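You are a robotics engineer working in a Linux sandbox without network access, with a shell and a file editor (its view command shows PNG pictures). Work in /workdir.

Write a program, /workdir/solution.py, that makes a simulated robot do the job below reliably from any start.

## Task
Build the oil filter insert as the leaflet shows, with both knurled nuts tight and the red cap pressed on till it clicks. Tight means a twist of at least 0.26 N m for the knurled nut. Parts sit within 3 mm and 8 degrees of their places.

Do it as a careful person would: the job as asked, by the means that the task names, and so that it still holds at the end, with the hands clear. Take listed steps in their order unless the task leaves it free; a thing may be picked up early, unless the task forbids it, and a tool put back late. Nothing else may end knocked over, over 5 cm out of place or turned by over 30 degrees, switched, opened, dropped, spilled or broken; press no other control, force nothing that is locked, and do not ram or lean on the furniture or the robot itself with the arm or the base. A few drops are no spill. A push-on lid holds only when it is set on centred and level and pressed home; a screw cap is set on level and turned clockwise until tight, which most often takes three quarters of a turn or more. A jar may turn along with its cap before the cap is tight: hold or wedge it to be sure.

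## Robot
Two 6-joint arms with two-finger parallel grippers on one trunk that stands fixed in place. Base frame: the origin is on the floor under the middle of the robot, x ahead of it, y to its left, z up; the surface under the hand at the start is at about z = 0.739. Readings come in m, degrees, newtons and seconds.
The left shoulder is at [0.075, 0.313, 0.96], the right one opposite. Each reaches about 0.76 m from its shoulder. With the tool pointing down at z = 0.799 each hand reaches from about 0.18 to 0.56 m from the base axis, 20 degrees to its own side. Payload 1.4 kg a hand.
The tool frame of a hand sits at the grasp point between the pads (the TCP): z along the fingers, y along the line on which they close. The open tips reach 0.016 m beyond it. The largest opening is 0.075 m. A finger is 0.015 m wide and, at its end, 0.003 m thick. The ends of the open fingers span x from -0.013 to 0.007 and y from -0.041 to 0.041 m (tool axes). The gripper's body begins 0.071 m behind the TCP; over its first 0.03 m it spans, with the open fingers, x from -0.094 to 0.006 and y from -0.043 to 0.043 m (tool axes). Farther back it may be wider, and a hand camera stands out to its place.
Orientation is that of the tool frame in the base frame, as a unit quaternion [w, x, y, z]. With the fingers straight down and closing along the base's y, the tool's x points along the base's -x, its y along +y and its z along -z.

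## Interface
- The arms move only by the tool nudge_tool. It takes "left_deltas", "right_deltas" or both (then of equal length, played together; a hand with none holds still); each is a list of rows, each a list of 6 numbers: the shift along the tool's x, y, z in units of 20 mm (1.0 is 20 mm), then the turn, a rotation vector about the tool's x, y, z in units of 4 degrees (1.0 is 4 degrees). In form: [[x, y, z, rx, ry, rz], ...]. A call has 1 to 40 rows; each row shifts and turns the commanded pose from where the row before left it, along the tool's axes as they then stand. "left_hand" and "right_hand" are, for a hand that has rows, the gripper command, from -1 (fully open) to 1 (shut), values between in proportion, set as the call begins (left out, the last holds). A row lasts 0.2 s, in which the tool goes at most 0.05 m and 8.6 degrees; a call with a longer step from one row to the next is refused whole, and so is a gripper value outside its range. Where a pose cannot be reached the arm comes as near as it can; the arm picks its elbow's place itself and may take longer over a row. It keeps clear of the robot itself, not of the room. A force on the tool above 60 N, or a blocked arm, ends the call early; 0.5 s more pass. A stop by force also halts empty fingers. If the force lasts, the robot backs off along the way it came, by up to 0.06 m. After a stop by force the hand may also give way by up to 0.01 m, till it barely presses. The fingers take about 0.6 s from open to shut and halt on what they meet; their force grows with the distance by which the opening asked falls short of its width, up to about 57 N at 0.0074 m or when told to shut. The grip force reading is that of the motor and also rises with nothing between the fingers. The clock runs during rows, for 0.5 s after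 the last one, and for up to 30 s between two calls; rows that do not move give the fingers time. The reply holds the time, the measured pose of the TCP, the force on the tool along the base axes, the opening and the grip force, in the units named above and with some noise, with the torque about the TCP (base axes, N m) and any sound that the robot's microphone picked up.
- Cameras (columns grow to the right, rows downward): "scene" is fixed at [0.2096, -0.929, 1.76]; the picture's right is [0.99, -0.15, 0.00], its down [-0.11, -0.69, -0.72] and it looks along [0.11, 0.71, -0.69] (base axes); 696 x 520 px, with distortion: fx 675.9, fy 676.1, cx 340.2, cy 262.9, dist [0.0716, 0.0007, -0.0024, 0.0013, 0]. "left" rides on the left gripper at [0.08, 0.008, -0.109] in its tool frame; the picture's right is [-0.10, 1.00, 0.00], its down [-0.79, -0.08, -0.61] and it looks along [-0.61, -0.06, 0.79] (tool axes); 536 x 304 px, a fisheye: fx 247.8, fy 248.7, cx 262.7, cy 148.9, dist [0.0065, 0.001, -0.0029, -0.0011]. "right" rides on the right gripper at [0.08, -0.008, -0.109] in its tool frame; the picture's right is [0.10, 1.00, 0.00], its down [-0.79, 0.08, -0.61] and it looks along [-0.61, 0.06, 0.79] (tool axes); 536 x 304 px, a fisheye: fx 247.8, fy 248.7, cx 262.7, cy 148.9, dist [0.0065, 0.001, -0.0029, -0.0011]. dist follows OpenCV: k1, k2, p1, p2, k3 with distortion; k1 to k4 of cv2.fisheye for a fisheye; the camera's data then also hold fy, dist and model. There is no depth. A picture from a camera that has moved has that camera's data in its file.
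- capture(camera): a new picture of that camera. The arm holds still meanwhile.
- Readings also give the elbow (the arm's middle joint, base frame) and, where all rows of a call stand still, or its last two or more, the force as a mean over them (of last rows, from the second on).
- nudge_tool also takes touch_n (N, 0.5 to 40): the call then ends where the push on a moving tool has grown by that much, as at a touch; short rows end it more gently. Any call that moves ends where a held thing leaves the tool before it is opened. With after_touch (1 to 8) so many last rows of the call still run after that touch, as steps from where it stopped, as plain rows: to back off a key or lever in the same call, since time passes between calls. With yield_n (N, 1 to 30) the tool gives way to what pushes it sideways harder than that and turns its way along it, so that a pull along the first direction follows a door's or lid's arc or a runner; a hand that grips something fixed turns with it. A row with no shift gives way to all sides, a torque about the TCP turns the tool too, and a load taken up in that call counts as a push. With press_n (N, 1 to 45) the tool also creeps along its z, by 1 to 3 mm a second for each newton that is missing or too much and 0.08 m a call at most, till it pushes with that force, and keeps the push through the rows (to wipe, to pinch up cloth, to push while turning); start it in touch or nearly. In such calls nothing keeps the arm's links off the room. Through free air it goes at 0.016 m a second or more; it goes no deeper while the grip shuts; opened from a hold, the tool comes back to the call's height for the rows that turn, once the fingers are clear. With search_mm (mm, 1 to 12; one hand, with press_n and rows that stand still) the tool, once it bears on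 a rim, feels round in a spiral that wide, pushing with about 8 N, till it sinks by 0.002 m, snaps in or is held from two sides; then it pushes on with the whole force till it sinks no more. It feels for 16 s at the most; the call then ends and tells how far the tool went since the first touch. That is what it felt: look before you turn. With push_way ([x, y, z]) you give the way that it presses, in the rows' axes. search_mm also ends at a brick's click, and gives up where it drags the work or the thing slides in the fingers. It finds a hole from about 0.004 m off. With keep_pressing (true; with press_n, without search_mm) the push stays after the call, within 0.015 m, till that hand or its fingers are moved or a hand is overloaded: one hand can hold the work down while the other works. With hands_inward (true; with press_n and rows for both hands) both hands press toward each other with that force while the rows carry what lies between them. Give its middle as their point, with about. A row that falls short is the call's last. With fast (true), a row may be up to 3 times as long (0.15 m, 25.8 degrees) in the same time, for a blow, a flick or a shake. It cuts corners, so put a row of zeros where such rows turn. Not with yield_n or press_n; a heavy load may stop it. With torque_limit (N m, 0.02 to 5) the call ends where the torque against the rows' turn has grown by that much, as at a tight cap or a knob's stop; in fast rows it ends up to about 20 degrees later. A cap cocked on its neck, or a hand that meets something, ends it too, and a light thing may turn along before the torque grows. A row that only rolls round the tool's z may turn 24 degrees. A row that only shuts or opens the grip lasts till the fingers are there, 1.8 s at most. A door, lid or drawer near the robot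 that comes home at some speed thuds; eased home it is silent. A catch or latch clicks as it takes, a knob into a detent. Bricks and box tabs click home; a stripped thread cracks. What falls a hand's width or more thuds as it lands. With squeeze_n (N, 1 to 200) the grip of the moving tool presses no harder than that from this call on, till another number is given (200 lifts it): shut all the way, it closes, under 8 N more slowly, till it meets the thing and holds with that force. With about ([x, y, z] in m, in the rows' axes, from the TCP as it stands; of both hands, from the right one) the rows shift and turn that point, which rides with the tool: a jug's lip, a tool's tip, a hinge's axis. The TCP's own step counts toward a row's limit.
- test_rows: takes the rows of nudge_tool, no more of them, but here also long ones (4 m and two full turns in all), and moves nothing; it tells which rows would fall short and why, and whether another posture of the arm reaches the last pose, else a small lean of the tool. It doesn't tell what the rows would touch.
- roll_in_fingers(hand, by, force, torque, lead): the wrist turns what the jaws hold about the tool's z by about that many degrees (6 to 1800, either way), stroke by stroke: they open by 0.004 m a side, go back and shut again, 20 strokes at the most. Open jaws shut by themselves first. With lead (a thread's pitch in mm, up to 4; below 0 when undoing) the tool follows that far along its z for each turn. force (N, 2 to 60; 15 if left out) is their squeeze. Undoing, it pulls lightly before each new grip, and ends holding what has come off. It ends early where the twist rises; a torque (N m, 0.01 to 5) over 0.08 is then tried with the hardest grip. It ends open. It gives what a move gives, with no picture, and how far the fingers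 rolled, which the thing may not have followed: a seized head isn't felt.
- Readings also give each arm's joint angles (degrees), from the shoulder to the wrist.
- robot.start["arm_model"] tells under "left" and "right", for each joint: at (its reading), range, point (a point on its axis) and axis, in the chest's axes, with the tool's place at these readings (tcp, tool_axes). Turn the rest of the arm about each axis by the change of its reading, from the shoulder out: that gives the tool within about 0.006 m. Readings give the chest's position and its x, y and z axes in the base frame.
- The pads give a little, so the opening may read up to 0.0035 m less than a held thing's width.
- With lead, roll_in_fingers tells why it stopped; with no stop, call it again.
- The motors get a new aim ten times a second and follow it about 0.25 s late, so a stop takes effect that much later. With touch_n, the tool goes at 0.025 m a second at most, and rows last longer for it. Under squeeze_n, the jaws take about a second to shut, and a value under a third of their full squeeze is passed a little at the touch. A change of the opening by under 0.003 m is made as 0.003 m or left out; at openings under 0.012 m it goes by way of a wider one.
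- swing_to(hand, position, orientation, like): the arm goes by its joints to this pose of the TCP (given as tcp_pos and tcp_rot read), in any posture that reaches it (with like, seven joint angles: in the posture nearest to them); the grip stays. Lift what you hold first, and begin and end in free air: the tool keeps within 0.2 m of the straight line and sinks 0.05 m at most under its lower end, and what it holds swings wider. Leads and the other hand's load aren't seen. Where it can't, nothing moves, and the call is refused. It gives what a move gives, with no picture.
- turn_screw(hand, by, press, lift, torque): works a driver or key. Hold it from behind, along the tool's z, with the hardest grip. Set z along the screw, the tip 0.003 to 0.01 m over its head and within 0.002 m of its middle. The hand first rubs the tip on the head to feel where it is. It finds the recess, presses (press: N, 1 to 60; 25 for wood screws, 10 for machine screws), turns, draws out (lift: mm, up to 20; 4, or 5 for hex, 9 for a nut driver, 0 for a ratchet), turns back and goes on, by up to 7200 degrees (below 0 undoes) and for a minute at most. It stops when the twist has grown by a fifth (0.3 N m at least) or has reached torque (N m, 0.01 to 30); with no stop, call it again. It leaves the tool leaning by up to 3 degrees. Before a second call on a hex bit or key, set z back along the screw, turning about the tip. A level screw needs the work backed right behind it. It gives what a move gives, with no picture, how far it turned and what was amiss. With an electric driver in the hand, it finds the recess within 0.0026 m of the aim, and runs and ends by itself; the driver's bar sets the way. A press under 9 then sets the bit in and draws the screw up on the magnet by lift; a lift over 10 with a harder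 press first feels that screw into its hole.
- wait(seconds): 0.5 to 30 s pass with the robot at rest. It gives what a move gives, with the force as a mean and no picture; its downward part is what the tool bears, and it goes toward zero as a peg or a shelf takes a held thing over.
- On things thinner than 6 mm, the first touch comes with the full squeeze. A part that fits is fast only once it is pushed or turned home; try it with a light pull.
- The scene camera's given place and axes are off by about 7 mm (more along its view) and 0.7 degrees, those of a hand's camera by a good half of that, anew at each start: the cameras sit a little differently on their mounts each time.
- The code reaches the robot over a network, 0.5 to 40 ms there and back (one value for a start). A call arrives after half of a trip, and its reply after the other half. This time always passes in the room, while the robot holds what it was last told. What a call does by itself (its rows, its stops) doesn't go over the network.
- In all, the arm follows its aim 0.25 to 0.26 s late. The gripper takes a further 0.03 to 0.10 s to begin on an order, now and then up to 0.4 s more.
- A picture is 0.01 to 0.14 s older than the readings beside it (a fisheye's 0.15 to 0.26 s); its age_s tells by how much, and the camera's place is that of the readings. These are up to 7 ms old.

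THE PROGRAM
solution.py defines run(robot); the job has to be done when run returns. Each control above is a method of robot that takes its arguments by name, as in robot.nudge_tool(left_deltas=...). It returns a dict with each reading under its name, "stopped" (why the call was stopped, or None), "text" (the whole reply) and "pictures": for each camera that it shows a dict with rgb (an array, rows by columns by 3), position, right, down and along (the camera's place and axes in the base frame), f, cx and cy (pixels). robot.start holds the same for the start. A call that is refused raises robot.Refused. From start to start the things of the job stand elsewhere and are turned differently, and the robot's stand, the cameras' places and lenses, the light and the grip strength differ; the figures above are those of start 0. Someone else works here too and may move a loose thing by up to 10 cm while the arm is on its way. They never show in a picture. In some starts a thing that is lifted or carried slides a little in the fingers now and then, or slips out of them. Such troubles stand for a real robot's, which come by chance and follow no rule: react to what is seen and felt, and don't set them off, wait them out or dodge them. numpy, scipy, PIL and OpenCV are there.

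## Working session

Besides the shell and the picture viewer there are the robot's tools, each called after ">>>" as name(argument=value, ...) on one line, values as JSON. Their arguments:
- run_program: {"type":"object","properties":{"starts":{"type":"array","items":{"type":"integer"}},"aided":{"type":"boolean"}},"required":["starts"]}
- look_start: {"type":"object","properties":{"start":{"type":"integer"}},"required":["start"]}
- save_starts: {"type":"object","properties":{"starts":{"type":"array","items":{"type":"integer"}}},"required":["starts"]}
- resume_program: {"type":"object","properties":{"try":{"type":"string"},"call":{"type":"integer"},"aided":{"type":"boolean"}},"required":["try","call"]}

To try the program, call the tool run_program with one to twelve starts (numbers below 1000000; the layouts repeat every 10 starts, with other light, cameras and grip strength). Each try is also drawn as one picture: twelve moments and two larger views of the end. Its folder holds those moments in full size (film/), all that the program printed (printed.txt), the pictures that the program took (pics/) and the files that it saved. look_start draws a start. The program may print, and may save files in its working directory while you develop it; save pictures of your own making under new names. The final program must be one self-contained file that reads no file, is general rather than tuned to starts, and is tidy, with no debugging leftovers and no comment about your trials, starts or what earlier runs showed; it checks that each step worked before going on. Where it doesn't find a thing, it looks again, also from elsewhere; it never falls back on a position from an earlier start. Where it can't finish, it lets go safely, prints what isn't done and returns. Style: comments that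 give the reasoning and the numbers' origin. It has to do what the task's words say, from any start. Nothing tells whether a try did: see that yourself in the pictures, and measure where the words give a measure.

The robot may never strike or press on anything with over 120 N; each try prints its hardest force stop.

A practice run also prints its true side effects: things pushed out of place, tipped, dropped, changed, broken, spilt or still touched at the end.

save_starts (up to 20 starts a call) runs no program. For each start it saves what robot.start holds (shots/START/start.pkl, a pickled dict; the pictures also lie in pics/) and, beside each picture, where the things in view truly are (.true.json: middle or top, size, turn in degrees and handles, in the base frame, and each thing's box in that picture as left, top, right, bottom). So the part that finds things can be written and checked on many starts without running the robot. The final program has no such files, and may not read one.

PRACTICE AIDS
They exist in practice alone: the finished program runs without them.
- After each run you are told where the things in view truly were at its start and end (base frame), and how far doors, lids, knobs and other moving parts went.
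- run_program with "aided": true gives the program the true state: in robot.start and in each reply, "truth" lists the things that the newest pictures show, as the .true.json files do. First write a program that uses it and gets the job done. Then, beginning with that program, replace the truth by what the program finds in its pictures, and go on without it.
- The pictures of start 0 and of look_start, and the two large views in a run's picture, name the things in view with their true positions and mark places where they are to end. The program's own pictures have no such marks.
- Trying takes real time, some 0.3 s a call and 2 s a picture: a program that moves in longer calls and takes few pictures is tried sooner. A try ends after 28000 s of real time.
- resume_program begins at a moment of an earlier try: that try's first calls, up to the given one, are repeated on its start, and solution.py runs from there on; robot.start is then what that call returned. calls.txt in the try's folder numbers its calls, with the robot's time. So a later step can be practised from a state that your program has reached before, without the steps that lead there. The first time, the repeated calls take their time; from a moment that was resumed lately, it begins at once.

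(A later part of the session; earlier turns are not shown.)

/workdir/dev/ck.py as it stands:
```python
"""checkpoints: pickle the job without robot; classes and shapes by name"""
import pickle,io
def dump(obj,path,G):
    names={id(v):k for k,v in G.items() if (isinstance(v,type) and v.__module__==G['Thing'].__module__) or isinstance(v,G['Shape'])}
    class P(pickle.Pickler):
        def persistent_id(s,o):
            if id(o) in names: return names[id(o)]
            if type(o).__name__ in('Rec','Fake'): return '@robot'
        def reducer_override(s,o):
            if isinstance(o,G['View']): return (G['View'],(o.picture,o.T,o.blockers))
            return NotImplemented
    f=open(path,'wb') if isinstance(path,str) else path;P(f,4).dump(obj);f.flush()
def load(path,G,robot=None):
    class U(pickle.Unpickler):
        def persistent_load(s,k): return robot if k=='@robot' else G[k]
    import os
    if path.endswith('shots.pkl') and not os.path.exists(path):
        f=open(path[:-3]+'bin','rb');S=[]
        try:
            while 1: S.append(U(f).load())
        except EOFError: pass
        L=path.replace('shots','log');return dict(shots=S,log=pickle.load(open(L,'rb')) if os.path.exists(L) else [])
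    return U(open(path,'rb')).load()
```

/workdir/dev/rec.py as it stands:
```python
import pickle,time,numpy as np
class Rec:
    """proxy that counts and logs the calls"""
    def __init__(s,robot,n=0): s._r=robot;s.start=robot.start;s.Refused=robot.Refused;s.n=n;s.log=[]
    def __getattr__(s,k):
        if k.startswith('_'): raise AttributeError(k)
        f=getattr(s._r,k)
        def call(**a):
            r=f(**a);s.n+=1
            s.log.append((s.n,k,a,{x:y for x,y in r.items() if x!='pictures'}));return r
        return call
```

```bash
cd /workdir; cat src/j_job.py
```

```text
# ---------------------------------------------------------------- moving parts

class Handling(Bench):
    """Takes a part from where it is and sets it in a place."""

    def plan(self, things, seat):
        """The first move of the best way to get one of the things into the seat: arm, thing, grasp
        index and place. Where no grasp suits both ends, it is set down and taken anew in between."""
        def rate(thing, gap):
            return [rate_grasps(Space(arm, self.posts(arm, [thing])), thing, gap) for arm in self.arms]

        def best_move(taking):
            moves = []
            for place, (onward, leaving) in goals.items():
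                for arm, *costs in zip(self.arms, taking, leaving):
                    cost, index = best_grasp(seat.shape, *costs)
                    moves.append((cost + onward, arm, index, place))
            return min(moves, key=lambda move: move[0])

        starts, goals, stops = {thing: rate(thing, WIDE) for thing in things}, {seat: (0, rate(seat, NARROW))}, None
        for _ in range(3):
            thing = min(starts, key=lambda thing: best_move(starts[thing])[0])
            cost, arm, index, place = best_move(starts[thing])
            if cost < np.inf:
                return arm, thing, index, place
            stops = stops or {stop: rate(stop, WIDE) for stop in self.stopovers(seat.shape)}
            goals = {stop: (best_move(costs)[0], costs) for stop, costs in stops.items()}
        raise Trouble(f"no hand can bring a {seat.shape.name} to its place")

    def roomy_spots(self):
        """The spot with the most room in each third of the bench's near half."""
        spots = grid(np.arange(-0.22, 0, 0.01), np.arange(-0.39, 0.39, 0.01), [0.0]).reshape(-1, 3, 26, 3)
        posts = np.vstack([t.shape.posts(t.T) for t in self.standing()])
        return [third[post_gaps(third, np.array([60 * MM]), posts).min(1).argmax(), 0]
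                for third in spots.swapaxes(0, 1).reshape(3, -1, 1, 3)]

    def stopovers(self, shape):
        """Free places for a part: empty slots, and every way of resting on the roomy spots."""
        places = [Thing(shape, upright(spot, yaw) @ rest) for spot in self.roomy_spots() for rest in shape.rests
                  for yaw in np.arange(0, 360, 45 if abs(rest[2, 2]) < 0.9 or shape.period else 360) * DEG]
        return ([slot for slot in self.slots if slot.shape is shape and slot not in self.things]
                + [place for place in places if self.elbow_room(place) > 12 * MM])

    def confirm(self, arm, thing, reach):
        """Where a new picture shows the thing, which has to be within reach of where it was noted."""
        fit = self.locate(thing, [arm.look()], level_shifts(reach), NEAR)
        note('seen', offset(fit.T, thing.T), int(fit.support * 100))
        if fit.support < SEEN:
            raise Trouble(f"the {thing.shape.name} is not where it should be")
        return fit.T

    def grasp(self, arm, thing, index):
        """Shuts the fingers on a thing where it is."""
        shape = thing.shape
        grasp, width = grasp_poses(shape)[index], shape.width_at(shape.holds[index[0]])
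        self.stand_aside(self.other(arm))
        self.go_near(arm, thing.T @ grasp, width + 2 * WIDE)
        thing.T = self.confirm(arm, thing, 8 * MM)
        arm.approach(thing.T @ grasp, (14, 5))
        note('at', offset(arm.tool, thing.T @ grasp))
        if norm(offset(arm.tool, thing.T @ grasp)[:3]) > 4.5 * MM:
            raise Trouble(f"something keeps the hand from the {shape.name}")
        arm.rest(6, opening=0)
        if abs(arm.width + 1.2 * MM - width) > 3 * MM:  # the pads give by about 1.2 mm
            raise Trouble(f"the fingers missed the {shape.name}")
        arm.held, arm.grip = thing, inv(arm.tool) @ thing.T
        arm.grip[1, 3] -= point(arm.grip, grasp[2, 3] * EZ)[1]  # the fingers centre what they hold

    def go_near(self, arm, T, opening):
        self.go(arm, arm.model.joints(way_out(self.space(arm), T, opening))[0], opening)

    def lift(self, arm):
        """Raises the held thing straight up till a picture shows that it is free."""
        level = arm.held.place[2] + arm.held.depth + FREE
        arm.bear(WEIGHTS[arm.held.shape])
        for _ in range(4):
            arm.glide(shifted(arm.target, (level + 3 * MM - arm.carried[2, 3]) * EZ), 4 * MM)
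            self.check_grip(arm)
            if arm.carried[2, 3] > level - 3 * MM:
                return
        raise Trouble(f"the {arm.held.shape.name} does not come free")

    def check_grip(self, arm):
        """Sees how the held thing sits in the fingers. It may have slid, and swung between the pads."""
        view = arm.look()
        based = self.sight_base(arm, view)
        shape, columns = arm.held.shape, self.columns([arm.held])
        pivot = pose(inv(arm.grip)[:3, 3])
        outline = lambda view, T: shape.outline(view, T @ inv(pivot), columns)
        prior = belief([MM, 0.7 * MM, MM], np.array([0.7, 1.2, 0.7]) * DEG, arm.tool[:3, :3])
        expected = arm.carried @ pivot
        fit = Fit([view], outline, expected, prior)
        for swings in ([0], np.arange(-15, 16, 1.5)):
            slide, swing = grid(np.arange(-40, 12, 0.7) * MM, swings).T
            poses = pose(expected[:3, 3] + np.outer(slide, expected[:3, 2]),
                         arm.tool[:3, :3] @ turn(1, swing * DEG) @ arm.grip[:3, :3])
            other = Fit([view], outline, best_pose([view], outline, expected, poses)[0], prior)
            fit = other if other.support > fit.support + 0.05 else fit
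        before = arm.grip
        note('grip', offset(inv(arm.tool) @ fit.T @ inv(pivot), before), int(fit.support * 100), 'B' * based)
        if fit.support < SEEN:
            raise Trouble(f"the {shape.name} does not sit right in the fingers")
        arm.grip = inv(arm.tool) @ fit.T @ inv(pivot)

    def put(self, arm, place):
        """Sets the held thing in its place. Where it does not enter, it is tried on a spiral out to 4 mm."""
        for k in range(10):
            goal, seated = self.line_up(arm, place, turn(2, 2.4 * k)[:, 0] * np.sqrt(k) * 1.3 * MM), False
            try:
                seated = self.lower(arm, goal, place)
            finally:
                if arm.held and not seated:
                    arm.glide(shifted(goal, (place.depth + FREE) * EZ) @ inv(arm.grip), BRISK)
            if seated:
                self.settle(arm, goal)
                self.things.remove(arm.held)
                self.things.append(place)
                place.T, arm.held = pose(place.place, goal[:3, :3]), place
                return
        raise Trouble(f"the {place.shape.name} does not go in")

    def line_up(self, arm, place, shift):
        """Brings the held thing over its place, and anew if pictures from there call for another pose."""
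        for _ in range(3):
            goal, noted = self.bring(arm, shifted(place.T, shift), place.depth), place.T
            planned = goal @ inv(arm.grip)
            self.check_grip(arm)
            if place.shape is GEAR and place in self.seats:
                self.sight_square(arm.look())
            goal = moved(goal, offset(place.T, noted))
            change = offset(goal @ inv(arm.grip), planned)
            if norm(change[:3]) < 3 * MM and norm(change[3:]) < 2.5 * DEG:
                break
        return goal

    def bring(self, arm, T, depth):
        """Carries the held thing to above T, or a like pose that suits the hand better; returns that."""
        shape = arm.held.shape
        goals = T @ pose(R=turn(2, np.arange(0, 2 * np.pi - 1e-6, shape.period or 5 * DEG)))
        tools = goals @ inv(arm.grip)
        space = Space(arm, self.posts(arm), loaded=False)
        cost = rate_poses(space, tools, depth + FREE, arm.width + 2 * NARROW, 3 * MM)
        if cost.min() == np.inf:
            raise Trouble(f"the {shape.name} is held so that it cannot be set in")
        # It arrives as high as the arm reaches, in case it has slid on the way.
        q, room = arm.model.joints(shifted(tools[cost.argmin()], np.outer(depth + FREE + np.arange(0, 25, 4) * MM, EZ)))
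        self.go(arm, q[room >= min(room[0], 2 * DEG)][-1])
        return goals[cost.argmin()]

    def lower(self, arm, goal, place):
        """Lets the held thing down to goal, and tells if it got there. A short first stride shows
        whether it enters. All strides are brisk, since the loose shaft leaps if it is scraped for long."""
        above = lambda height: shifted(goal, height * EZ) @ inv(arm.grip)
        level = lambda: arm.carried[2, 3] - goal[2, 3]
        arm.approach(above(place.mouth + 3 * MM), ((place.depth - place.mouth) / MM + 6, 4, 2), EZ)
        note('hover', offset(arm.carried, goal))
        weight, aimed = arm.load, place.mouth - 9 * MM
        while True:
            expected = max(min(level() - 6 * MM, place.mouth - 4 * MM), 3 * MM)
            arm.glide(above(aimed if aimed > 4 * MM else -2 * MM), BRISK)
            if level() > expected:
                # A light push helps it over a chamfer or past friction, but not past a flat rim.
                note('caught', offset(arm.carried, goal))
                arm.glide(above(level() - 2 * MM), BRISK)
                arm.bear(weight - 3, 2)
                arm.load = weight
            if not 3 * MM < level() <= expected:
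                break
            aimed = level() - 2 * BRISK
        if 4 * MM < level() < place.mouth - 4 * MM:
            self.check_grip(arm)  # it may have slid down ahead of the fingers
        note('end', offset(arm.carried, goal))
        return level() < 6 * MM  # no seat has a ledge that low

    def settle(self, arm, goal):
        """Hands the weight over to the seat, or the soft wrist would spring up, and sets the thing
        straight: a tall one that is let go a degree off plumb rocks and may jump out."""
        arm.bear(0, 2)
        aim = pose(arm.carried[:3, 3] - MM * EZ, goal[:3, :3])
        arm.glide(aim @ inv(arm.grip), BRISK)
        for _ in range(5):
            askew = np.cross(arm.carried[:3, 2], goal[:3, 2])
            say(' askew %.2f' % (norm(askew) / DEG), end='')
            if norm(askew) * arm.held.shape.height < 0.6 * MM:
                break
            aim = moved(aim, np.r_[0, 0, 0, 0.7 * askew])
            arm.glide(aim @ inv(arm.grip))

    def let_go(self, arm):
        """Lets the held thing go, and sees that it stays in its place."""
        thing, arm.held = arm.held, None
        self.withdraw(arm)
        self.confirm(arm, thing, 2 * MM)

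    def withdraw(self, arm):
        """Opens the fingers, if they are shut, and takes the hand a little way off."""
        if arm.load:
            arm.bear(0, 3)
        if arm.opening == 0:
            arm.rest(4, opening=min(arm.width + 2 * NARROW + 2 * MM, OPEN))
        arm.glide(way_out(self.space(arm), arm.tool, arm.opening))

    def set_aside(self, arm):
        """Lets the held thing down on a roomy spot just as it hangs. It has to be looked for anew."""
        stand = arm.model.stand[:3, 3]
        spot = min(self.roomy_spots(), key=lambda spot: abs(spot[1] - stand[1]))
        T = pose(spot, attitude(np.arctan2(spot[1] - stand[1], spot[0] - stand[0]), 20 * DEG))
        centres, radii = arm.balls(arm.model.joints(T)[0], arm.width)
        T = shifted(T, -(centres[:, 2] - radii).min() * EZ)
        self.go(arm, arm.model.joints(shifted(T, 30 * MM * EZ))[0])
        arm.glide(T, 4 * MM)
        self.things.remove(arm.held)
        arm.held = None
        self.withdraw(arm)

    def free_hands(self):
        """Puts back what a hand holds, and takes both hands off the work."""
        for arm in self.arms:
            if arm.held:
                with contextlib.suppress(Trouble):
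                    if arm.held not in self.seats:
                        self.put(arm, arm.held)
                    self.let_go(arm)
            if arm.held:
                self.set_aside(arm)
            elif self.space(arm).clearance(arm.q, arm.width) < 8 * MM:
                self.withdraw(arm)
```

```bash
cd /workdir; cat src/k_job.py; cat dev/main_a.py; cat dev/common.py
```

```text
# ---------------------------------------------------------------- the job

class Job(Handling):
    ATTEMPTS = 8  # at one seat, before giving up
    THREAD = 7.5 * MM  # a nut goes down by six turns of 1.25 mm
    # A free nut reads 0.05 N m, and readings scatter by 0.1: FIRM is safely past the 0.26 asked
    # for. Pads that slip before that, grip after grip, have to reach ENOUGH.
    FIRM, ENOUGH = 0.44, 0.33

    def __init__(self, robot):
        super().__init__(robot)
        self.fast = []  # nuts that are tight, and the cap once it has clicked

    def to_do(self):
        return [seat for seat in self.seats
                if seat not in self.things or seat.shape in (NUT, CAP) and seat not in self.fast]

    def build(self):
        self.get_ready()
        self.look_around()
        attempts, in_doubt = collections.Counter(), False
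        while self.to_do() or in_doubt:
            seat = (self.to_do() or self.seats[-1:])[0]
            # The plate covers all that went before, so that is looked over first.
            in_doubt |= seat.shape is PLATE and not attempts[seat]
            attempts[seat] += 1
            if attempts[seat] > 2 * self.ATTEMPTS:
                raise Trouble(f"too many attempts at the {seat.shape.name}")
            try:
                if in_doubt:
                    self.free_hands()
                    self.look_around(seat.shape)
                    in_doubt = False
                else:
                    self.work_on(seat)
            except Trouble as trouble:
                print(f"Looking again, since {trouble}.")
                say(' TROUBLE', self.arms[0].robot.n, trouble)
                in_doubt = True

    def work_on(self, seat):
        if seat.shape is NUT and seat in self.things:
            self.tighten(seat)
            self.fast.append(seat)
            return
        if seat in self.things:
            arm, _, index, _ = self.plan([seat], seat)
            self.grasp(arm, seat, index)
        else:
            arm = self.fetch(seat)
        if seat.shape is CAP and arm.held is seat:
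            self.click_on(arm)
            self.fast.append(seat)
        else:
            self.let_go(arm)

    def fetch(self, seat):
        """Sets a part in the seat, or down on its way there; returns the arm, which still holds it."""
        loose = [thing for thing in self.things if thing.shape is seat.shape and thing not in self.seats]
        if not loose:
            raise Trouble(f"no loose {seat.shape.name} is to be seen")
        in_the_way = [thing for thing in loose if norm(thing.middle[:2]) < BASE.radius]
        arm, thing, index, place = self.plan(in_the_way or loose, seat)
        say(arm.robot.n, seat.shape.name[:5], arm.name[0], '%.0f/%.0f' % (LEANS[index[1]] / DEG, seat.shape.holds[index[0]] * 1e3), '' if place is seat else 'STOPOVER', end='')
        self.fast = [other for other in self.fast if other is not seat]
        self.grasp(arm, thing, index)
        self.lift(arm)
        for listener in self.arms:
            listener.heard = ""
        self.put(arm, place)
        return arm

    def strokes(self, nut):
        """The arm that turns the nut best, its grasp, and the headings at which a stroke starts and ends."""
        order, options = np.argsort(-wrap(SPINS)), []
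        for arm in self.arms:
            cost = rate_grasps(Space(arm, self.posts(arm)), nut, NARROW + MM)[0]
            for lean, grasp, row in zip(LEANS, grasp_poses(NUT)[0, :, 0], cost):
                for fits, run in itertools.groupby(order, lambda k: row[k] < 0.7):
                    run = wrap(SPINS[list(run)])
                    half = min(np.ptp(run) / 2, 66 * DEG)
                    if fits and half > 10 * DEG:
                        options.append((half - 0.6 * abs(lean), arm, grasp, run.mean() + half, run.mean() - half))
        if not options:
            raise Trouble("no hand can turn the nut")
        return max(options, key=lambda option: option[0])[1:]

    def tighten(self, seat):
        """Runs a nut down, stroke by stroke: the leaning hand swings round the rod."""
        nut = Thing(NUT, upright(seat.place - 0.7 * self.THREAD * EZ))
        arm, grasp, first, last = self.strokes(nut)
        at = lambda heading: upright(nut.place, heading) @ grasp
        arc = lambda a, b, step: at(np.linspace(a, b, int(abs(a - b) / step) + 2)[1:])
        heading = lambda T: yaw_of(T @ inv(grasp))
        opening = 2 * (NUT.radius + NARROW + MM)
        self.stand_aside(self.other(arm))
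        self.go_near(arm, at(first), opening)
        arm.approach(at(first), (14, 5))
        say(arm.robot.n, 'stroke', arm.name, round(180 - lean_of(grasp) / DEG), round(first / DEG), round(last / DEG), end='')
        turns, peaks = 0, [0]
        while turns < 8 and max(peaks) < self.FIRM and sum(peak > 0.2 for peak in peaks) < 8:
            arm.rest(4, opening=0)
            if abs(arm.width - 2 * NUT.radius) > 4 * MM:
                raise Trouble("the fingers missed the nut")
            # Joint friction alone can pass 0.2 N m, so that limit is kept for the last turn.
            step, limit = (3 * DEG, 0.2) if turns > 5.5 or max(peaks) > 0.2 else (6 * DEG, 0.4)
            stopped = arm.trace(arc(first, last, step), torque_limit=limit)
            reached = heading(arm.tool)
            turns += max(first - reached, 10 * DEG) / (2 * np.pi)
            if stopped:
                say('\n  turns %.2f' % turns, arm.robot.n, end='')
                peaks.append(self.twist(arm, at(reached - np.arange(2, 17, 2) * DEG)))
            arm.rest(3, opening=opening)
            arm.trace(arc(heading(arm.target), first, 6 * DEG))
            arm.droop = (arm.droop + arm.meant - arm.q) / 2
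        self.withdraw(arm)
        if max(peaks) < self.ENOUGH:
            raise Trouble("the nut does not get tight")
        seat.T = shifted(seat.T, -self.THREAD * EZ)

    def twist(self, arm, poses):
        """Turns on through the poses till the twist is firm; returns the most that two readings in a row gave."""
        readings, most = [0], 0
        for T in poses:
            arm.trace([T])
            readings.append(arm.reply[arm.name + "_ft_torque"][2])
            say(' %.2f' % readings[-1], NUTYAW(arm), end='')
            most = max(most, np.mean(readings[-2:]))
            if most > self.FIRM or readings[-1] > 0.6 or (len(readings) > 4 and most < 0.15):
                break
        arm.glide(arm.tool)
        return most

    def click_on(self, arm):
        """Presses the held cap on, harder each time till it clicks, and lets it go. The fingers keep
        it level. The same push frees a shaft that sticks in the plate."""
        cap, give = arm.held, 2 * MM  # of pads and links, under the 6 N that keep the cap down in between
        arm.bear(-6, 2)
        for force in (22, 36, 48, 48):  # a push fit takes up to 38 N, and the links' give costs a tenth
            arm.push(force)
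            self.raise_top(arm.carried[2, 3] + give - cap.place[2])
            note(str(force), offset(arm.carried, pose(CAP_LEVEL * EZ)), arm.heard)
            arm.glide(shifted(cap.T, -give * EZ) @ inv(arm.grip))
            if any("snap" in listener.heard for listener in self.arms) and cap.place[2] < CAP_LEVEL + 4 * MM and force > PRESS:
                self.raise_top(CAP_LEVEL - cap.place[2])
                return self.let_go(arm)
        raise Trouble("the cap did not click")


def run(robot):
    job = Job(robot)
    try:
        job.build()
    except Trouble as trouble:
        print(f"Giving up: {trouble}.")
    try:
        job.free_hands()
        for arm in job.arms:
            job.stand_aside(arm)
    except Trouble as trouble:
        print(f"The hands are not clear: {trouble}.")
    left = [seat.shape.name + (" (set on, but not fast)" if seat in job.things else "") for seat in job.to_do()]
    print("Not done: " + ", ".join(left) + "." if left else "The oil filter insert is built.")
PRESS=40

import sys,pickle,time,copy,traceback; sys.path.insert(0,'/workdir/dev')
import ck
from rec import Rec
np.set_printoptions(precision=1,suppress=True,linewidth=200)
SC=np.r_[[1e3]*3,[1/DEG]*3]
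LOG=open('log.txt','w');SHOTS=open('shots.bin','wb');PRESS=0;JOB=[None]
def say(*a,end='\n'): print(*a,end=end,file=LOG,flush=True)
def note(tag,d,*more): say(' '+tag,','.join('%.1f'%x for x in (d*SC)[:3]),*more,end='')
def NUTYAW(arm): return ''
def hook(cls,name):
    def deco(f):
        old=getattr(cls,name);setattr(cls,name,lambda *a,**k:f(old,*a,**k))
    return deco
def checkpoint(b,name='ck'): ck.dump(b.__dict__,'%s%d.pkl'%(name,b.arms[0].robot.n),globals())
@hook(Arm,'look')
def _(old,a):
    v=old(a);b=JOB[0]
    ck.dump(dict(n=a.robot.n,arm=a.name,view=v,T0=v.T,tool=a.tool,width=a.width,things=[(t.shape,next((x.carried for x in b.arms if x.held is t),t.T)) for t in b.things],k=b.things.index(a.held) if a.held else None,truth=a.robot.log[-1][3].get('truth')),SHOTS,globals());return v
@hook(Job,'work_on')
def _(old,b,seat): checkpoint(b);old(b,seat);say()
@hook(Job,'take_stock')
def _(old,b,step):
    checkpoint(b,'st');say(b.arms[0].robot.n,'stock',len(b.views),end='');old(b,step);say(' lacking',[s.name for s in KIT if b.lacking(s)])
@hook(Job,'free_hands')
def _(old,b): checkpoint(b,'tr');old(b)
@hook(Job,'__init__')
def _(old,b,robot):
    JOB[0]=b
    if robot.n:
        b.__dict__=ck.load(RESUME,globals(),robot);skip=['get_ready']+['look_around']*('/st' not in RESUME)
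        for a in b.arms: a.read(robot.start)
        for k in skip:
            def once(*a,k=k,old=getattr(Job,k)):
                setattr(Job,k,old)
                if k=='look_around' and '/tr' in RESUME: b.free_hands();b.look_around((b.to_do() or b.seats[-1:])[0].shape)
            setattr(Job,k,once)
    else: old(b,robot)
RESUME='/workdir/runs/'+open('/workdir/tmp/resume.txt').read().strip()+'.pkl'
real_run=run
def run(robot):
    robot=Rec(robot,int(RESUME.split('/')[-1][2:-4]) if robot.start.get('clock',9)>1 else 0)
    try: real_run(robot)
    except KeyboardInterrupt: pass
    finally: pickle.dump(robot.log,open('log.pkl','wb'))
```

```bash
cd /workdir; cat src/a_basics.py src/b_vision.py
```

```text
"""Builds the oil filter insert: bush, shaft, 8 candles, 2 tubes, top plate, 2 nuts, gear, cap.

The arms' readings are several degrees off, so each arm first calibrates itself on the drilled
base, which is bolted to the bench. All later work is done in the base's frame, here "the world":
origin on the bench under the middle of the base, y along the line of the two tie rods, z up.
Parts are found and measured by laying their known outlines on the edges in the pictures.
The base is too far off for a hand that points straight down, so every grasp leans; a small
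planner chooses the hand, its lean and its heading for reach and clearance.
Lengths are in metres and angles in radians, unless a name or a comment says otherwise.
"""
import collections
import contextlib
import functools
import itertools

import cv2
import numpy as np
from scipy.ndimage import gaussian_filter1d, maximum_filter
from scipy.spatial import ConvexHull
from scipy.spatial.distance import cdist
from scipy.spatial.transform import Rotation

MM = 1e-3
DEG = np.pi / 180
EX, EY, EZ = np.eye(3)
norm = np.linalg.norm


class Trouble(Exception):
    """A step did not work out."""


# ---------------------------------------------------------------- geometry
# A pose is a 4 x 4 matrix; most helpers also take stacks of them.

def unit(v):
    return v / (norm(v, axis=-1, keepdims=True) + 1e-12)


def turn(axis, angle):
    """Rotation matrices about coordinate axis 0, 1 or 2."""
    angle = np.asarray(angle, float)
    i, j = (axis + 1) % 3, (axis + 2) % 3
    R = np.zeros(angle.shape + (3, 3))
    R[..., axis, axis] = 1
    R[..., i, i] = R[..., j, j] = np.cos(angle)
    R[..., j, i] = np.sin(angle)
    R[..., i, j] = -np.sin(angle)
    return R


def rot_exp(v):
    return cv2.Rodrigues(np.array(v, float))[0]


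def rot_log(R):
    return Rotation.from_matrix(R).as_rotvec()


def pose(p=(0, 0, 0), R=np.eye(3)):
    p, R = np.asarray(p, float), np.asarray(R, float)
    T = np.zeros(np.broadcast_shapes(p.shape[:-1], R.shape[:-2]) + (4, 4))
    T[..., :3, :3], T[..., :3, 3], T[..., 3, 3] = R, p, 1
    return T


def inv(T):
    R = np.swapaxes(T[..., :3, :3], -1, -2)
    return pose(-(R @ T[..., :3, 3:])[..., 0], R)


def apply(T, P):
    """Points P (n x 3) carried by each pose of T."""
    return np.asarray(P, float) @ np.swapaxes(T[..., :3, :3], -1, -2) + T[..., None, :3, 3]


def point(T, p):
    return T[..., :3, :3] @ np.asarray(p, float) + T[..., :3, 3]


def shifted(T, d):
    return pose(T[..., :3, 3] + d, T[..., :3, :3])


def moved(T, d):
    """T shifted by d[:3] and turned about its own origin by the rotation vector d[3:]."""
    return pose(T[:3, 3] + d[:3], rot_exp(d[3:]) @ T[:3, :3])


def offset(A, B):
    """The d for which moved(B, d) is A."""
    return np.r_[A[:3, 3] - B[:3, 3], rot_log(A[:3, :3] @ B[:3, :3].T)]


def upright(p, yaw=0.0):
    return pose(p, turn(2, yaw))


def yaw_of(T):
    return np.arctan2(T[..., 1, 0], T[..., 0, 0])


def lean_of(T):
    return np.arccos(np.clip(T[..., 2, 2], -1, 1))


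def wrap(angle, period=2 * np.pi):
    return (angle + period / 2) % period - period / 2


def ring(radius, count, z=0.0, phase=0.0):
    a = phase + np.arange(count) * 2 * np.pi / count
    return np.c_[radius * np.cos(a), radius * np.sin(a), np.full(count, z)]


def grid(*axes):
    return np.stack(np.meshgrid(*axes, indexing="ij"), -1).reshape(-1, len(axes))


def attitude(heading, lean):
    """Tool axes with a level closing line and the fingers leaning from down toward heading."""
    return turn(2, heading) @ turn(1, np.pi - np.asarray(lean))


# ---------------------------------------------------------------- arm kinematics
# Link lengths and joint ranges are those of robot.start["arm_model"], with the right arm's
# signs. Poses here are relative to the point where the first axis meets the shoulder's level.

SHOULDER, UPPER_ARM, WRIST = 0.02, 0.264, 0.074
FOREARM, TOOL = np.array([-0.06, 0, 0.245]), np.array([0.044, 0, 0.1663])
JOINT_LOW = np.array([-148, -88, 2, -88, 2, -118]) * DEG
JOINT_HIGH = np.array([148, 118, 175, 88, 178, 118]) * DEG


def chain(q):
    """The tool's pose, and a point on each joint's axis and its direction."""
    R1 = turn(2, q[..., 0])
    R2 = R1 @ turn(1, q[..., 1])
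    R3 = R2 @ turn(1, q[..., 2])
    R4 = R3 @ turn(1, q[..., 3])
    R = R4 @ turn(0, q[..., 4] - np.pi / 2) @ turn(2, q[..., 5])
    shoulder = R1[..., 0] * SHOULDER
    elbow = shoulder + R2[..., 2] * UPPER_ARM
    wrist = elbow + R3 @ FOREARM
    hub = wrist + R4[..., 2] * WRIST
    points = np.stack([0 * hub, shoulder, elbow, wrist, hub, hub], -2)
    axes = np.stack([R1[..., 2], R1[..., 1], R1[..., 1], R1[..., 1], R4[..., 0], R[..., 2]], -2)
    return pose(hub + R @ TOOL, R), points, axes


def joints_for(T):
    """Joint angles with the elbow up; a pose out of reach gives a straight elbow."""
    hub = T[..., :3, 3] - T[..., :3, :3] @ TOOL
    q1 = np.arctan2(hub[..., 1], hub[..., 0])
    M = turn(2, -q1) @ T[..., :3, :3]
    pitch = np.arctan2(M[..., 0, 2], M[..., 2, 2]) % (2 * np.pi)
    q5 = np.arccos(np.clip(M[..., 1, 2], -1, 1))
    N = turn(0, np.pi / 2 - q5) @ turn(1, -pitch) @ M
    x = np.hypot(hub[..., 0], hub[..., 1]) - SHOULDER - WRIST * np.sin(pitch)
    z = hub[..., 2] - WRIST * np.cos(pitch)
    a, b = UPPER_ARM, norm(FOREARM)
    bend = np.arccos(np.clip((x * x + z * z - a * a - b * b) / (2 * a * b), -1, 1))
    q2 = np.arctan2(x, z) - np.arctan2(b * np.sin(bend), a + b * np.cos(bend))
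    q3 = bend + np.arctan2(-FOREARM[0], FOREARM[2])
    return np.stack([q1, q2, q3, pitch - q2 - q3, q5, np.arctan2(N[..., 1, 0], N[..., 0, 0])], -1)


def motion_per_joint(points, axes, at):
    """6 x 6: shift of the point at, and turn, for a unit turn of each joint."""
    return np.c_[np.cross(axes, at - points), axes].T


def sag_levers(q):
    """For the three pitch joints: how far out from each the weight behind it hangs."""
    T, points, axes = chain(q)
    weight = points[..., 4, :] + 0.06 * T[..., :3, 2]
    levers = np.cross(axes[..., 1:4, :], weight[..., None, :] - points[..., 1:4, :])
    return -levers[..., 2]


# ---------------------------------------------------------------- pictures

def sample(image, uv):
    """Bilinear reading of an image at any array of pixel positions."""
    flat = uv.reshape(-1, 2).astype(np.float32)
    rows = np.zeros((-(-max(len(flat), 1) // 512) * 512, 2), np.float32)
    rows[:len(flat)] = flat
    out = cv2.remap(image, rows.reshape(-1, 512, 2), None, cv2.INTER_LINEAR,
                    borderMode=cv2.BORDER_REPLICATE)
    return out.reshape((-1,) + image.shape[2:])[:len(flat)].reshape(uv.shape[:-1] + image.shape[2:])


def given_pose(picture):
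    U, _, V = np.linalg.svd(np.array([picture["right"], picture["down"], picture["along"]]).T)
    return pose(picture["position"], U @ V)


class View:
    """A picture with its camera's pose T, and the convex pieces of the hand that block it."""

    def __init__(self, picture, T, blockers=()):
        self.picture, self.T, self.blockers = picture, T, blockers
        self.focus = np.array([picture["f"], picture["fy"]])
        self.middle = np.array([picture["cx"], picture["cy"]])
        self.dist = np.array(picture["dist"])
        self.size = np.array(picture["rgb"].shape[1::-1])

    @property
    @functools.lru_cache(6)
    def light(self):
        """Blur spreads light, not grey values: only in linear light does an edge stay in place."""
        return cv2.LUT(np.asarray(self.picture["rgb"], np.uint8), np.float32(np.linspace(0, 1, 256) ** 2.2))

    @property
    def eye(self):
        return self.T[:3, 3]

    def pixels(self, P):
        """Where points show, by the fisheye model of OpenCV."""
        X = (P - self.eye) @ self.T[:3, :3]
        r = np.hypot(X[..., 0], X[..., 1]) + 1e-12
        t = np.arctan2(r, X[..., 2])
        s, k = np.minimum(t * t, 2.0), self.dist
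        xy = X[..., :2] * (t * (1 + s * (k[0] + s * (k[1] + s * (k[2] + s * k[3])))) / r)[..., None]
        return xy * self.focus + self.middle

    def pixel_rates(self, P):
        """Pixels of the points, and how they move per metre (n x 2 x 3)."""
        uv = self.pixels(P)
        return uv, np.stack([(self.pixels(P + 1e-5 * e) - uv) * 1e5 for e in np.eye(3)], -1)

    def framed(self, uv, border=2.0):
        inside = ((uv > border) & (uv < self.size - 1 - border)).all(-1)
        return inside & (norm(uv - self.size / 2, axis=-1) < self.size[0] / 2 - border)  # black corners

    @functools.lru_cache(6)
    def slopes(self):
        """Relative change of each colour per pixel, across and down."""
        soft = cv2.GaussianBlur(self.light, (0, 0), 0.8)
        level = cv2.GaussianBlur(self.light, (0, 0), 1.5) + DARKNESS
        return [cv2.Sobel(soft, -1, *d, scale=1 / 8) / level for d in ((1, 0), (0, 1))]

    def sees(self, P, columns=()):
        """Which points are in the picture and not behind the hand or one of the columns."""
        seen = self.framed(self.pixels(P))
        P = P[seen]
        way = self.eye - P
        free = ~pierces(P, way, np.reshape(columns, (-1, 8))).any(1)
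        for planes in self.blockers:
            planes = planes @ inv(self.T)
            start, rate = planes[:, :3] @ P.T + planes[:, 3:], planes[:, :3] @ way.T
            cut = -start / np.where(abs(rate) < 1e-9, 1e-9, rate)
            enter = np.where(rate <= -1e-9, cut, 0).max(0, initial=0)
            free &= enter >= np.where(rate > -1e-9, cut, 1).min(0, initial=1)
        seen[seen] = free
        return seen


DARKNESS = 0.012  # linear light below which a picture is mostly grain


def pierces(P, way, columns):
    """Whether the stretch from P to P + way runs through each column (foot, axis, height, radius)."""
    foot, axis, height, radius = columns[:, :3], columns[:, 3:6], columns[:, 6], columns[:, 7]
    z, dz = P @ axis.T - (foot * axis).sum(1), way @ axis.T
    dz = np.where(abs(dz) < 1e-9, 1e-9, dz)
    a = (way * way).sum(1, keepdims=True) - dz * dz + 1e-12
    b = (P * way).sum(1, keepdims=True) - way @ foot.T - z * dz
    square = b * b - a * (cdist(P, foot, "sqeuclidean") - z * z - radius ** 2)
    root = np.sqrt(np.maximum(square, 0))
    enter = np.maximum(np.maximum((-b - root) / a, np.minimum(-z / dz, (height - z) / dz)), 0)
    leave = np.minimum(np.minimum((-b + root) / a, np.maximum(-z / dz, (height - z) / dz)), 1)
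    return (square > 0) & (enter < leave)


# An outline is an array with a row for each point on an edge: its place (3), the edge's
# direction (3), the direction out of the thing (3), and whether it is brighter outside (1),
# darker (-1) or may be either (0).

def circle_edge(radius, z, centre=(0, 0), brighter=0, pitch=2 * MM):
    out = ring(1.0, int(np.clip(2 * np.pi * radius / pitch, 12, 90)))
    return np.c_[out * radius + [*centre, z], np.cross(EZ, out), out, np.full(len(out), brighter)]


def line_edge(a, b, out, brighter=0, pitch=2.5 * MM):
    a, b = np.asarray(a, float), np.asarray(b, float)
    count = int(np.clip(norm(b - a) / pitch, 2, 30))
    t = (np.arange(count)[:, None] + 0.5) / count
    return np.c_[a + t * (b - a), np.tile(np.r_[unit(b - a), out, brighter], (count, 1))]


def box_edge(half, z, brighter=0, pitch=2.5 * MM):
    corners = np.array([[1, 1, 0], [-1, 1, 0], [-1, -1, 0], [1, -1, 0], [1, 1, 0]]) * [*half, 0] + z * EZ
    return np.vstack([line_edge(a, b, np.cross(unit(b - a), EZ), brighter, pitch)
                      for a, b in zip(corners, corners[1:])])


def carried(T, outline):
    R = T[:3, :3].T
    return np.c_[apply(T, outline[:, :3]), outline[:, 3:6] @ R, outline[:, 6:9] @ R, outline[:, 9]]


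def carry_columns(T, columns):
    return np.c_[apply(T, columns[:, :3]), columns[:, 3:6] @ T[:3, :3].T, columns[:, 6:]]


def across(view, outline):
    """Pixels of an outline, its outward normals in the picture, and the pixels' rates."""
    uv, rates = view.pixel_rates(outline[:, :3])
    along = unit((rates @ outline[:, 3:6, None])[..., 0])
    normal = np.c_[-along[:, 1], along[:, 0]]
    outward = ((rates @ outline[:, 6:9, None])[..., 0] * normal).sum(1)
    return uv, normal * np.where(outward < 0, -1, 1)[:, None], rates


def find_edges(view, outline, window):
    """How many pixels outside of each outline point the picture's edge lies, how surely (0 to 1),
    and how many pixels the point moves that way per metre."""
    uv, normal, rates = across(view, outline)
    steps = np.arange(-window - 3, window + 3.01, 0.5)
    line = uv[:, None] + normal[:, None] * steps[:, None]
    beside = (normal[:, ::-1] * [1, -1])[:, None] * 0.8
    profile = sample(view.light, np.array([line - beside, line, line + beside])).mean(0)
    level = profile.mean(1, keepdims=True)
    level = (level + level.mean(2, keepdims=True)) / 2 + DARKNESS
    slope = 2 * gaussian_filter1d(profile / level, 1.5, axis=1, order=1)
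    size = np.sqrt((slope ** 2).mean(2))
    peak = (size[:, 1:-1] > size[:, :-2]) & (size[:, 1:-1] >= size[:, 2:])
    peak &= (slope.mean(2)[:, 1:-1] * outline[:, 9:] >= 0) & (abs(steps[1:-1]) <= window)
    # A step of a tenth in brightness gives 0.04 a pixel, which is just above grain and wood figure.
    sure = size[:, 1:-1] ** 2 / (size[:, 1:-1] ** 2 + 0.05 ** 2) * peak
    best = (sure * size[:, 1:-1] ** 0.5 * np.exp(-(steps[1:-1] / window) ** 2)).argmax(1)
    row = np.arange(len(uv))
    a, b, c = (size[row, best + k] for k in range(3))
    found = steps[best + 1] + 0.25 * np.clip((a - c) / np.minimum(a - 2 * b + c, -1e-9), -2, 2)
    return found, sure[row, best], (normal[:, :, None] * rates).sum(1)


def edge_strength(view, uv, normal, brighter):
    """0 to 1: how clear an edge with this normal the picture has at each pixel position."""
    gx, gy = (sample(s, uv) for s in view.slopes())
    nx, ny = normal[..., :1].astype(np.float32), normal[..., 1:].astype(np.float32)
    slope, cross = gx * nx + gy * ny, gy * nx - gx * ny
    size = np.maximum((slope ** 2 - 2 * cross ** 2).mean(-1), 0)
    return size / (size + 0.07 ** 2) * (slope.mean(-1) * brighter >= 0) * view.framed(uv)


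def best_pose(views, outline_of, T, poses):
    """The one of the poses, all near T, at which the outline meets the most edges, and their share."""
    total, count = np.zeros(len(poses)), 0
    for view in views:
        outline = outline_of(view, T)
        outline = outline[::len(outline) // 120 + 1]
        if len(outline):
            _, normal, _ = across(view, outline)
            uv = view.pixels(apply(poses @ inv(T), outline[:, :3]))
            total += edge_strength(view, uv, normal, outline[:, 9]).sum(1)
            count += len(outline)
    return poses[total.argmax()] if count else T, total.max() / max(count, 1)


class Fit:
    """Lays an outline on the edges in the views, starting at the pose start.

    outline_of(view, T) gives the visible outline; prior is the inverse covariance (6 x 6) of the
    pose about expected. Afterwards T is the pose, support the share of the outline that has an
    edge within a pixel, and H and g are the normal equations of the pictures alone at T.
    """
    PIXEL = 0.45  # neighbouring points err together, so this is about twice their scatter

    def __init__(self, views, outline_of, expected, prior, start=None, windows=(5, 3, 2, 1.5, 1.5)):
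        self.T = expected if start is None else start
        self.H, self.g, self.support, self.count = np.zeros((6, 6)), np.zeros(6), 0.0, 0
        for window in windows:
            rows = []
            for view in views:
                outline = outline_of(view, self.T)
                if len(outline):
                    found, sure, rate = find_edges(view, outline, window)
                    rows.append(np.c_[found, sure, rate, np.cross(outline[:, :3] - self.T[:3, 3], rate)])
            if not rows:
                return
            rows = np.vstack(rows)
            found, sure, J = rows[:, 0], rows[:, 1], rows[:, 2:]
            pull, step = prior @ offset(expected, self.T), np.zeros(6)
            for scale in np.linspace(0.8, 0.4, 5) * window:
                weight = sure / (1 + ((found - J @ step) / scale) ** 2) ** 2 / self.PIXEL ** 2
                self.H = J.T @ (J * weight[:, None])
                step = np.linalg.solve(self.H + prior, J.T @ (weight * found) + pull)
            self.T = moved(self.T, step)
            left = found - J @ step
            self.g = J.T @ (weight * left)
            self.count, self.support = len(left), float((sure * (abs(left) < 1)).mean())


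def belief(shift, tilt, R=np.eye(3)):
    """Inverse covariance of a pose from its spreads along and about the axes R."""
    P = np.zeros((6, 6))
    P[:3, :3] = R / np.broadcast_to(shift, 3) ** 2 @ R.T
    P[3:, 3:] = R / np.broadcast_to(tilt, 3) ** 2 @ R.T
    return P


class Chart:
    """The views laid flat on the level plane at height z and averaged.

    Only what lies at that height falls on the same spot in all of them. An edge is kept as a
    complex number with twice its normal's angle, so that it adds up whichever side is brighter.
    """
    STEP, BLOCK = 1.25 * MM, 4  # a pixel covers 1.4 mm of the bench from 0.35 m

    def __init__(self, views, low, high, z, columns=()):
        axes = [np.arange(a, b, self.STEP * self.BLOCK) for a, b in zip(low, high)]
        self.corner = np.array(low) - self.STEP * (self.BLOCK - 1) / 2
        spots = grid(*axes, [z])
        fine = lambda a: cv2.resize(a.reshape(*map(len, axes), -1).astype(np.float32), None,
                                    fx=self.BLOCK, fy=self.BLOCK)
        self.edges, self.colour, total = 0j, 0.0, 0.5  # a spot that only one view shows counts for less
        for view in views:
            way = view.eye - spots
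            weight = fine(view.sees(spots, columns) * np.clip(way[:, 2] * 0.4 ** 3 / norm(way, axis=1) ** 4, 0, 2))
            flat = np.log(cv2.GaussianBlur(sample(view.light, fine(view.pixels(spots))), (0, 0), 0.6) + DARKNESS)
            slope = (cv2.Scharr(flat, -1, 0, 1) + 1j * cv2.Scharr(flat, -1, 1, 0)) / 32
            edge = (slope * slope).mean(2)
            self.edges += weight * edge / (abs(edge) + 0.08 ** 2)
            self.colour += weight[..., None] * flat
            total += weight
        self.edges /= total
        self.colour /= total[..., None]

    def mean_at(self, field, points, weights=1.0):
        """For each cell, the weighted mean of a field at these points about it."""
        cells = np.round(points[:, :2] / self.STEP).astype(int)
        reach = abs(cells).max()
        stencil = np.zeros((2 * reach + 1, 2 * reach + 1), np.float32)
        np.add.at(stencil, tuple(reach + cells.T), weights / len(cells))
        return cv2.filter2D(np.float32(field), -1, stencil, borderType=cv2.BORDER_CONSTANT)

    def edges_met(self, outline):
        normals = (outline[:, 6] + 1j * outline[:, 7]) ** 2
        return self.mean_at(self.edges.real, outline, normals.real) + self.mean_at(self.edges.imag, outline, normals.imag)

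    def painted(self, spots, hue):
        return self.mean_at(np.clip(self.colour @ hue, 0, 1), spots)

    def peaks(self, score_of, yaws, count, apart):
        """The upright poses that score best; score_of(T) scores all cells for the turn T."""
        best, best_yaw = np.zeros((2, *self.edges.shape))
        for yaw in yaws:
            score = score_of(upright((0, 0, 0), yaw))
            best_yaw[score > best] = yaw
            best = np.maximum(best, score)
        cells = np.argwhere(best == maximum_filter(best, 2 * int(apart / self.STEP) + 1))
        cells = cells[np.argsort(-best[tuple(cells.T)])[:count]]
        return [upright([*(self.corner + cell * self.STEP), 0], best_yaw[tuple(cell)]) for cell in cells]
```

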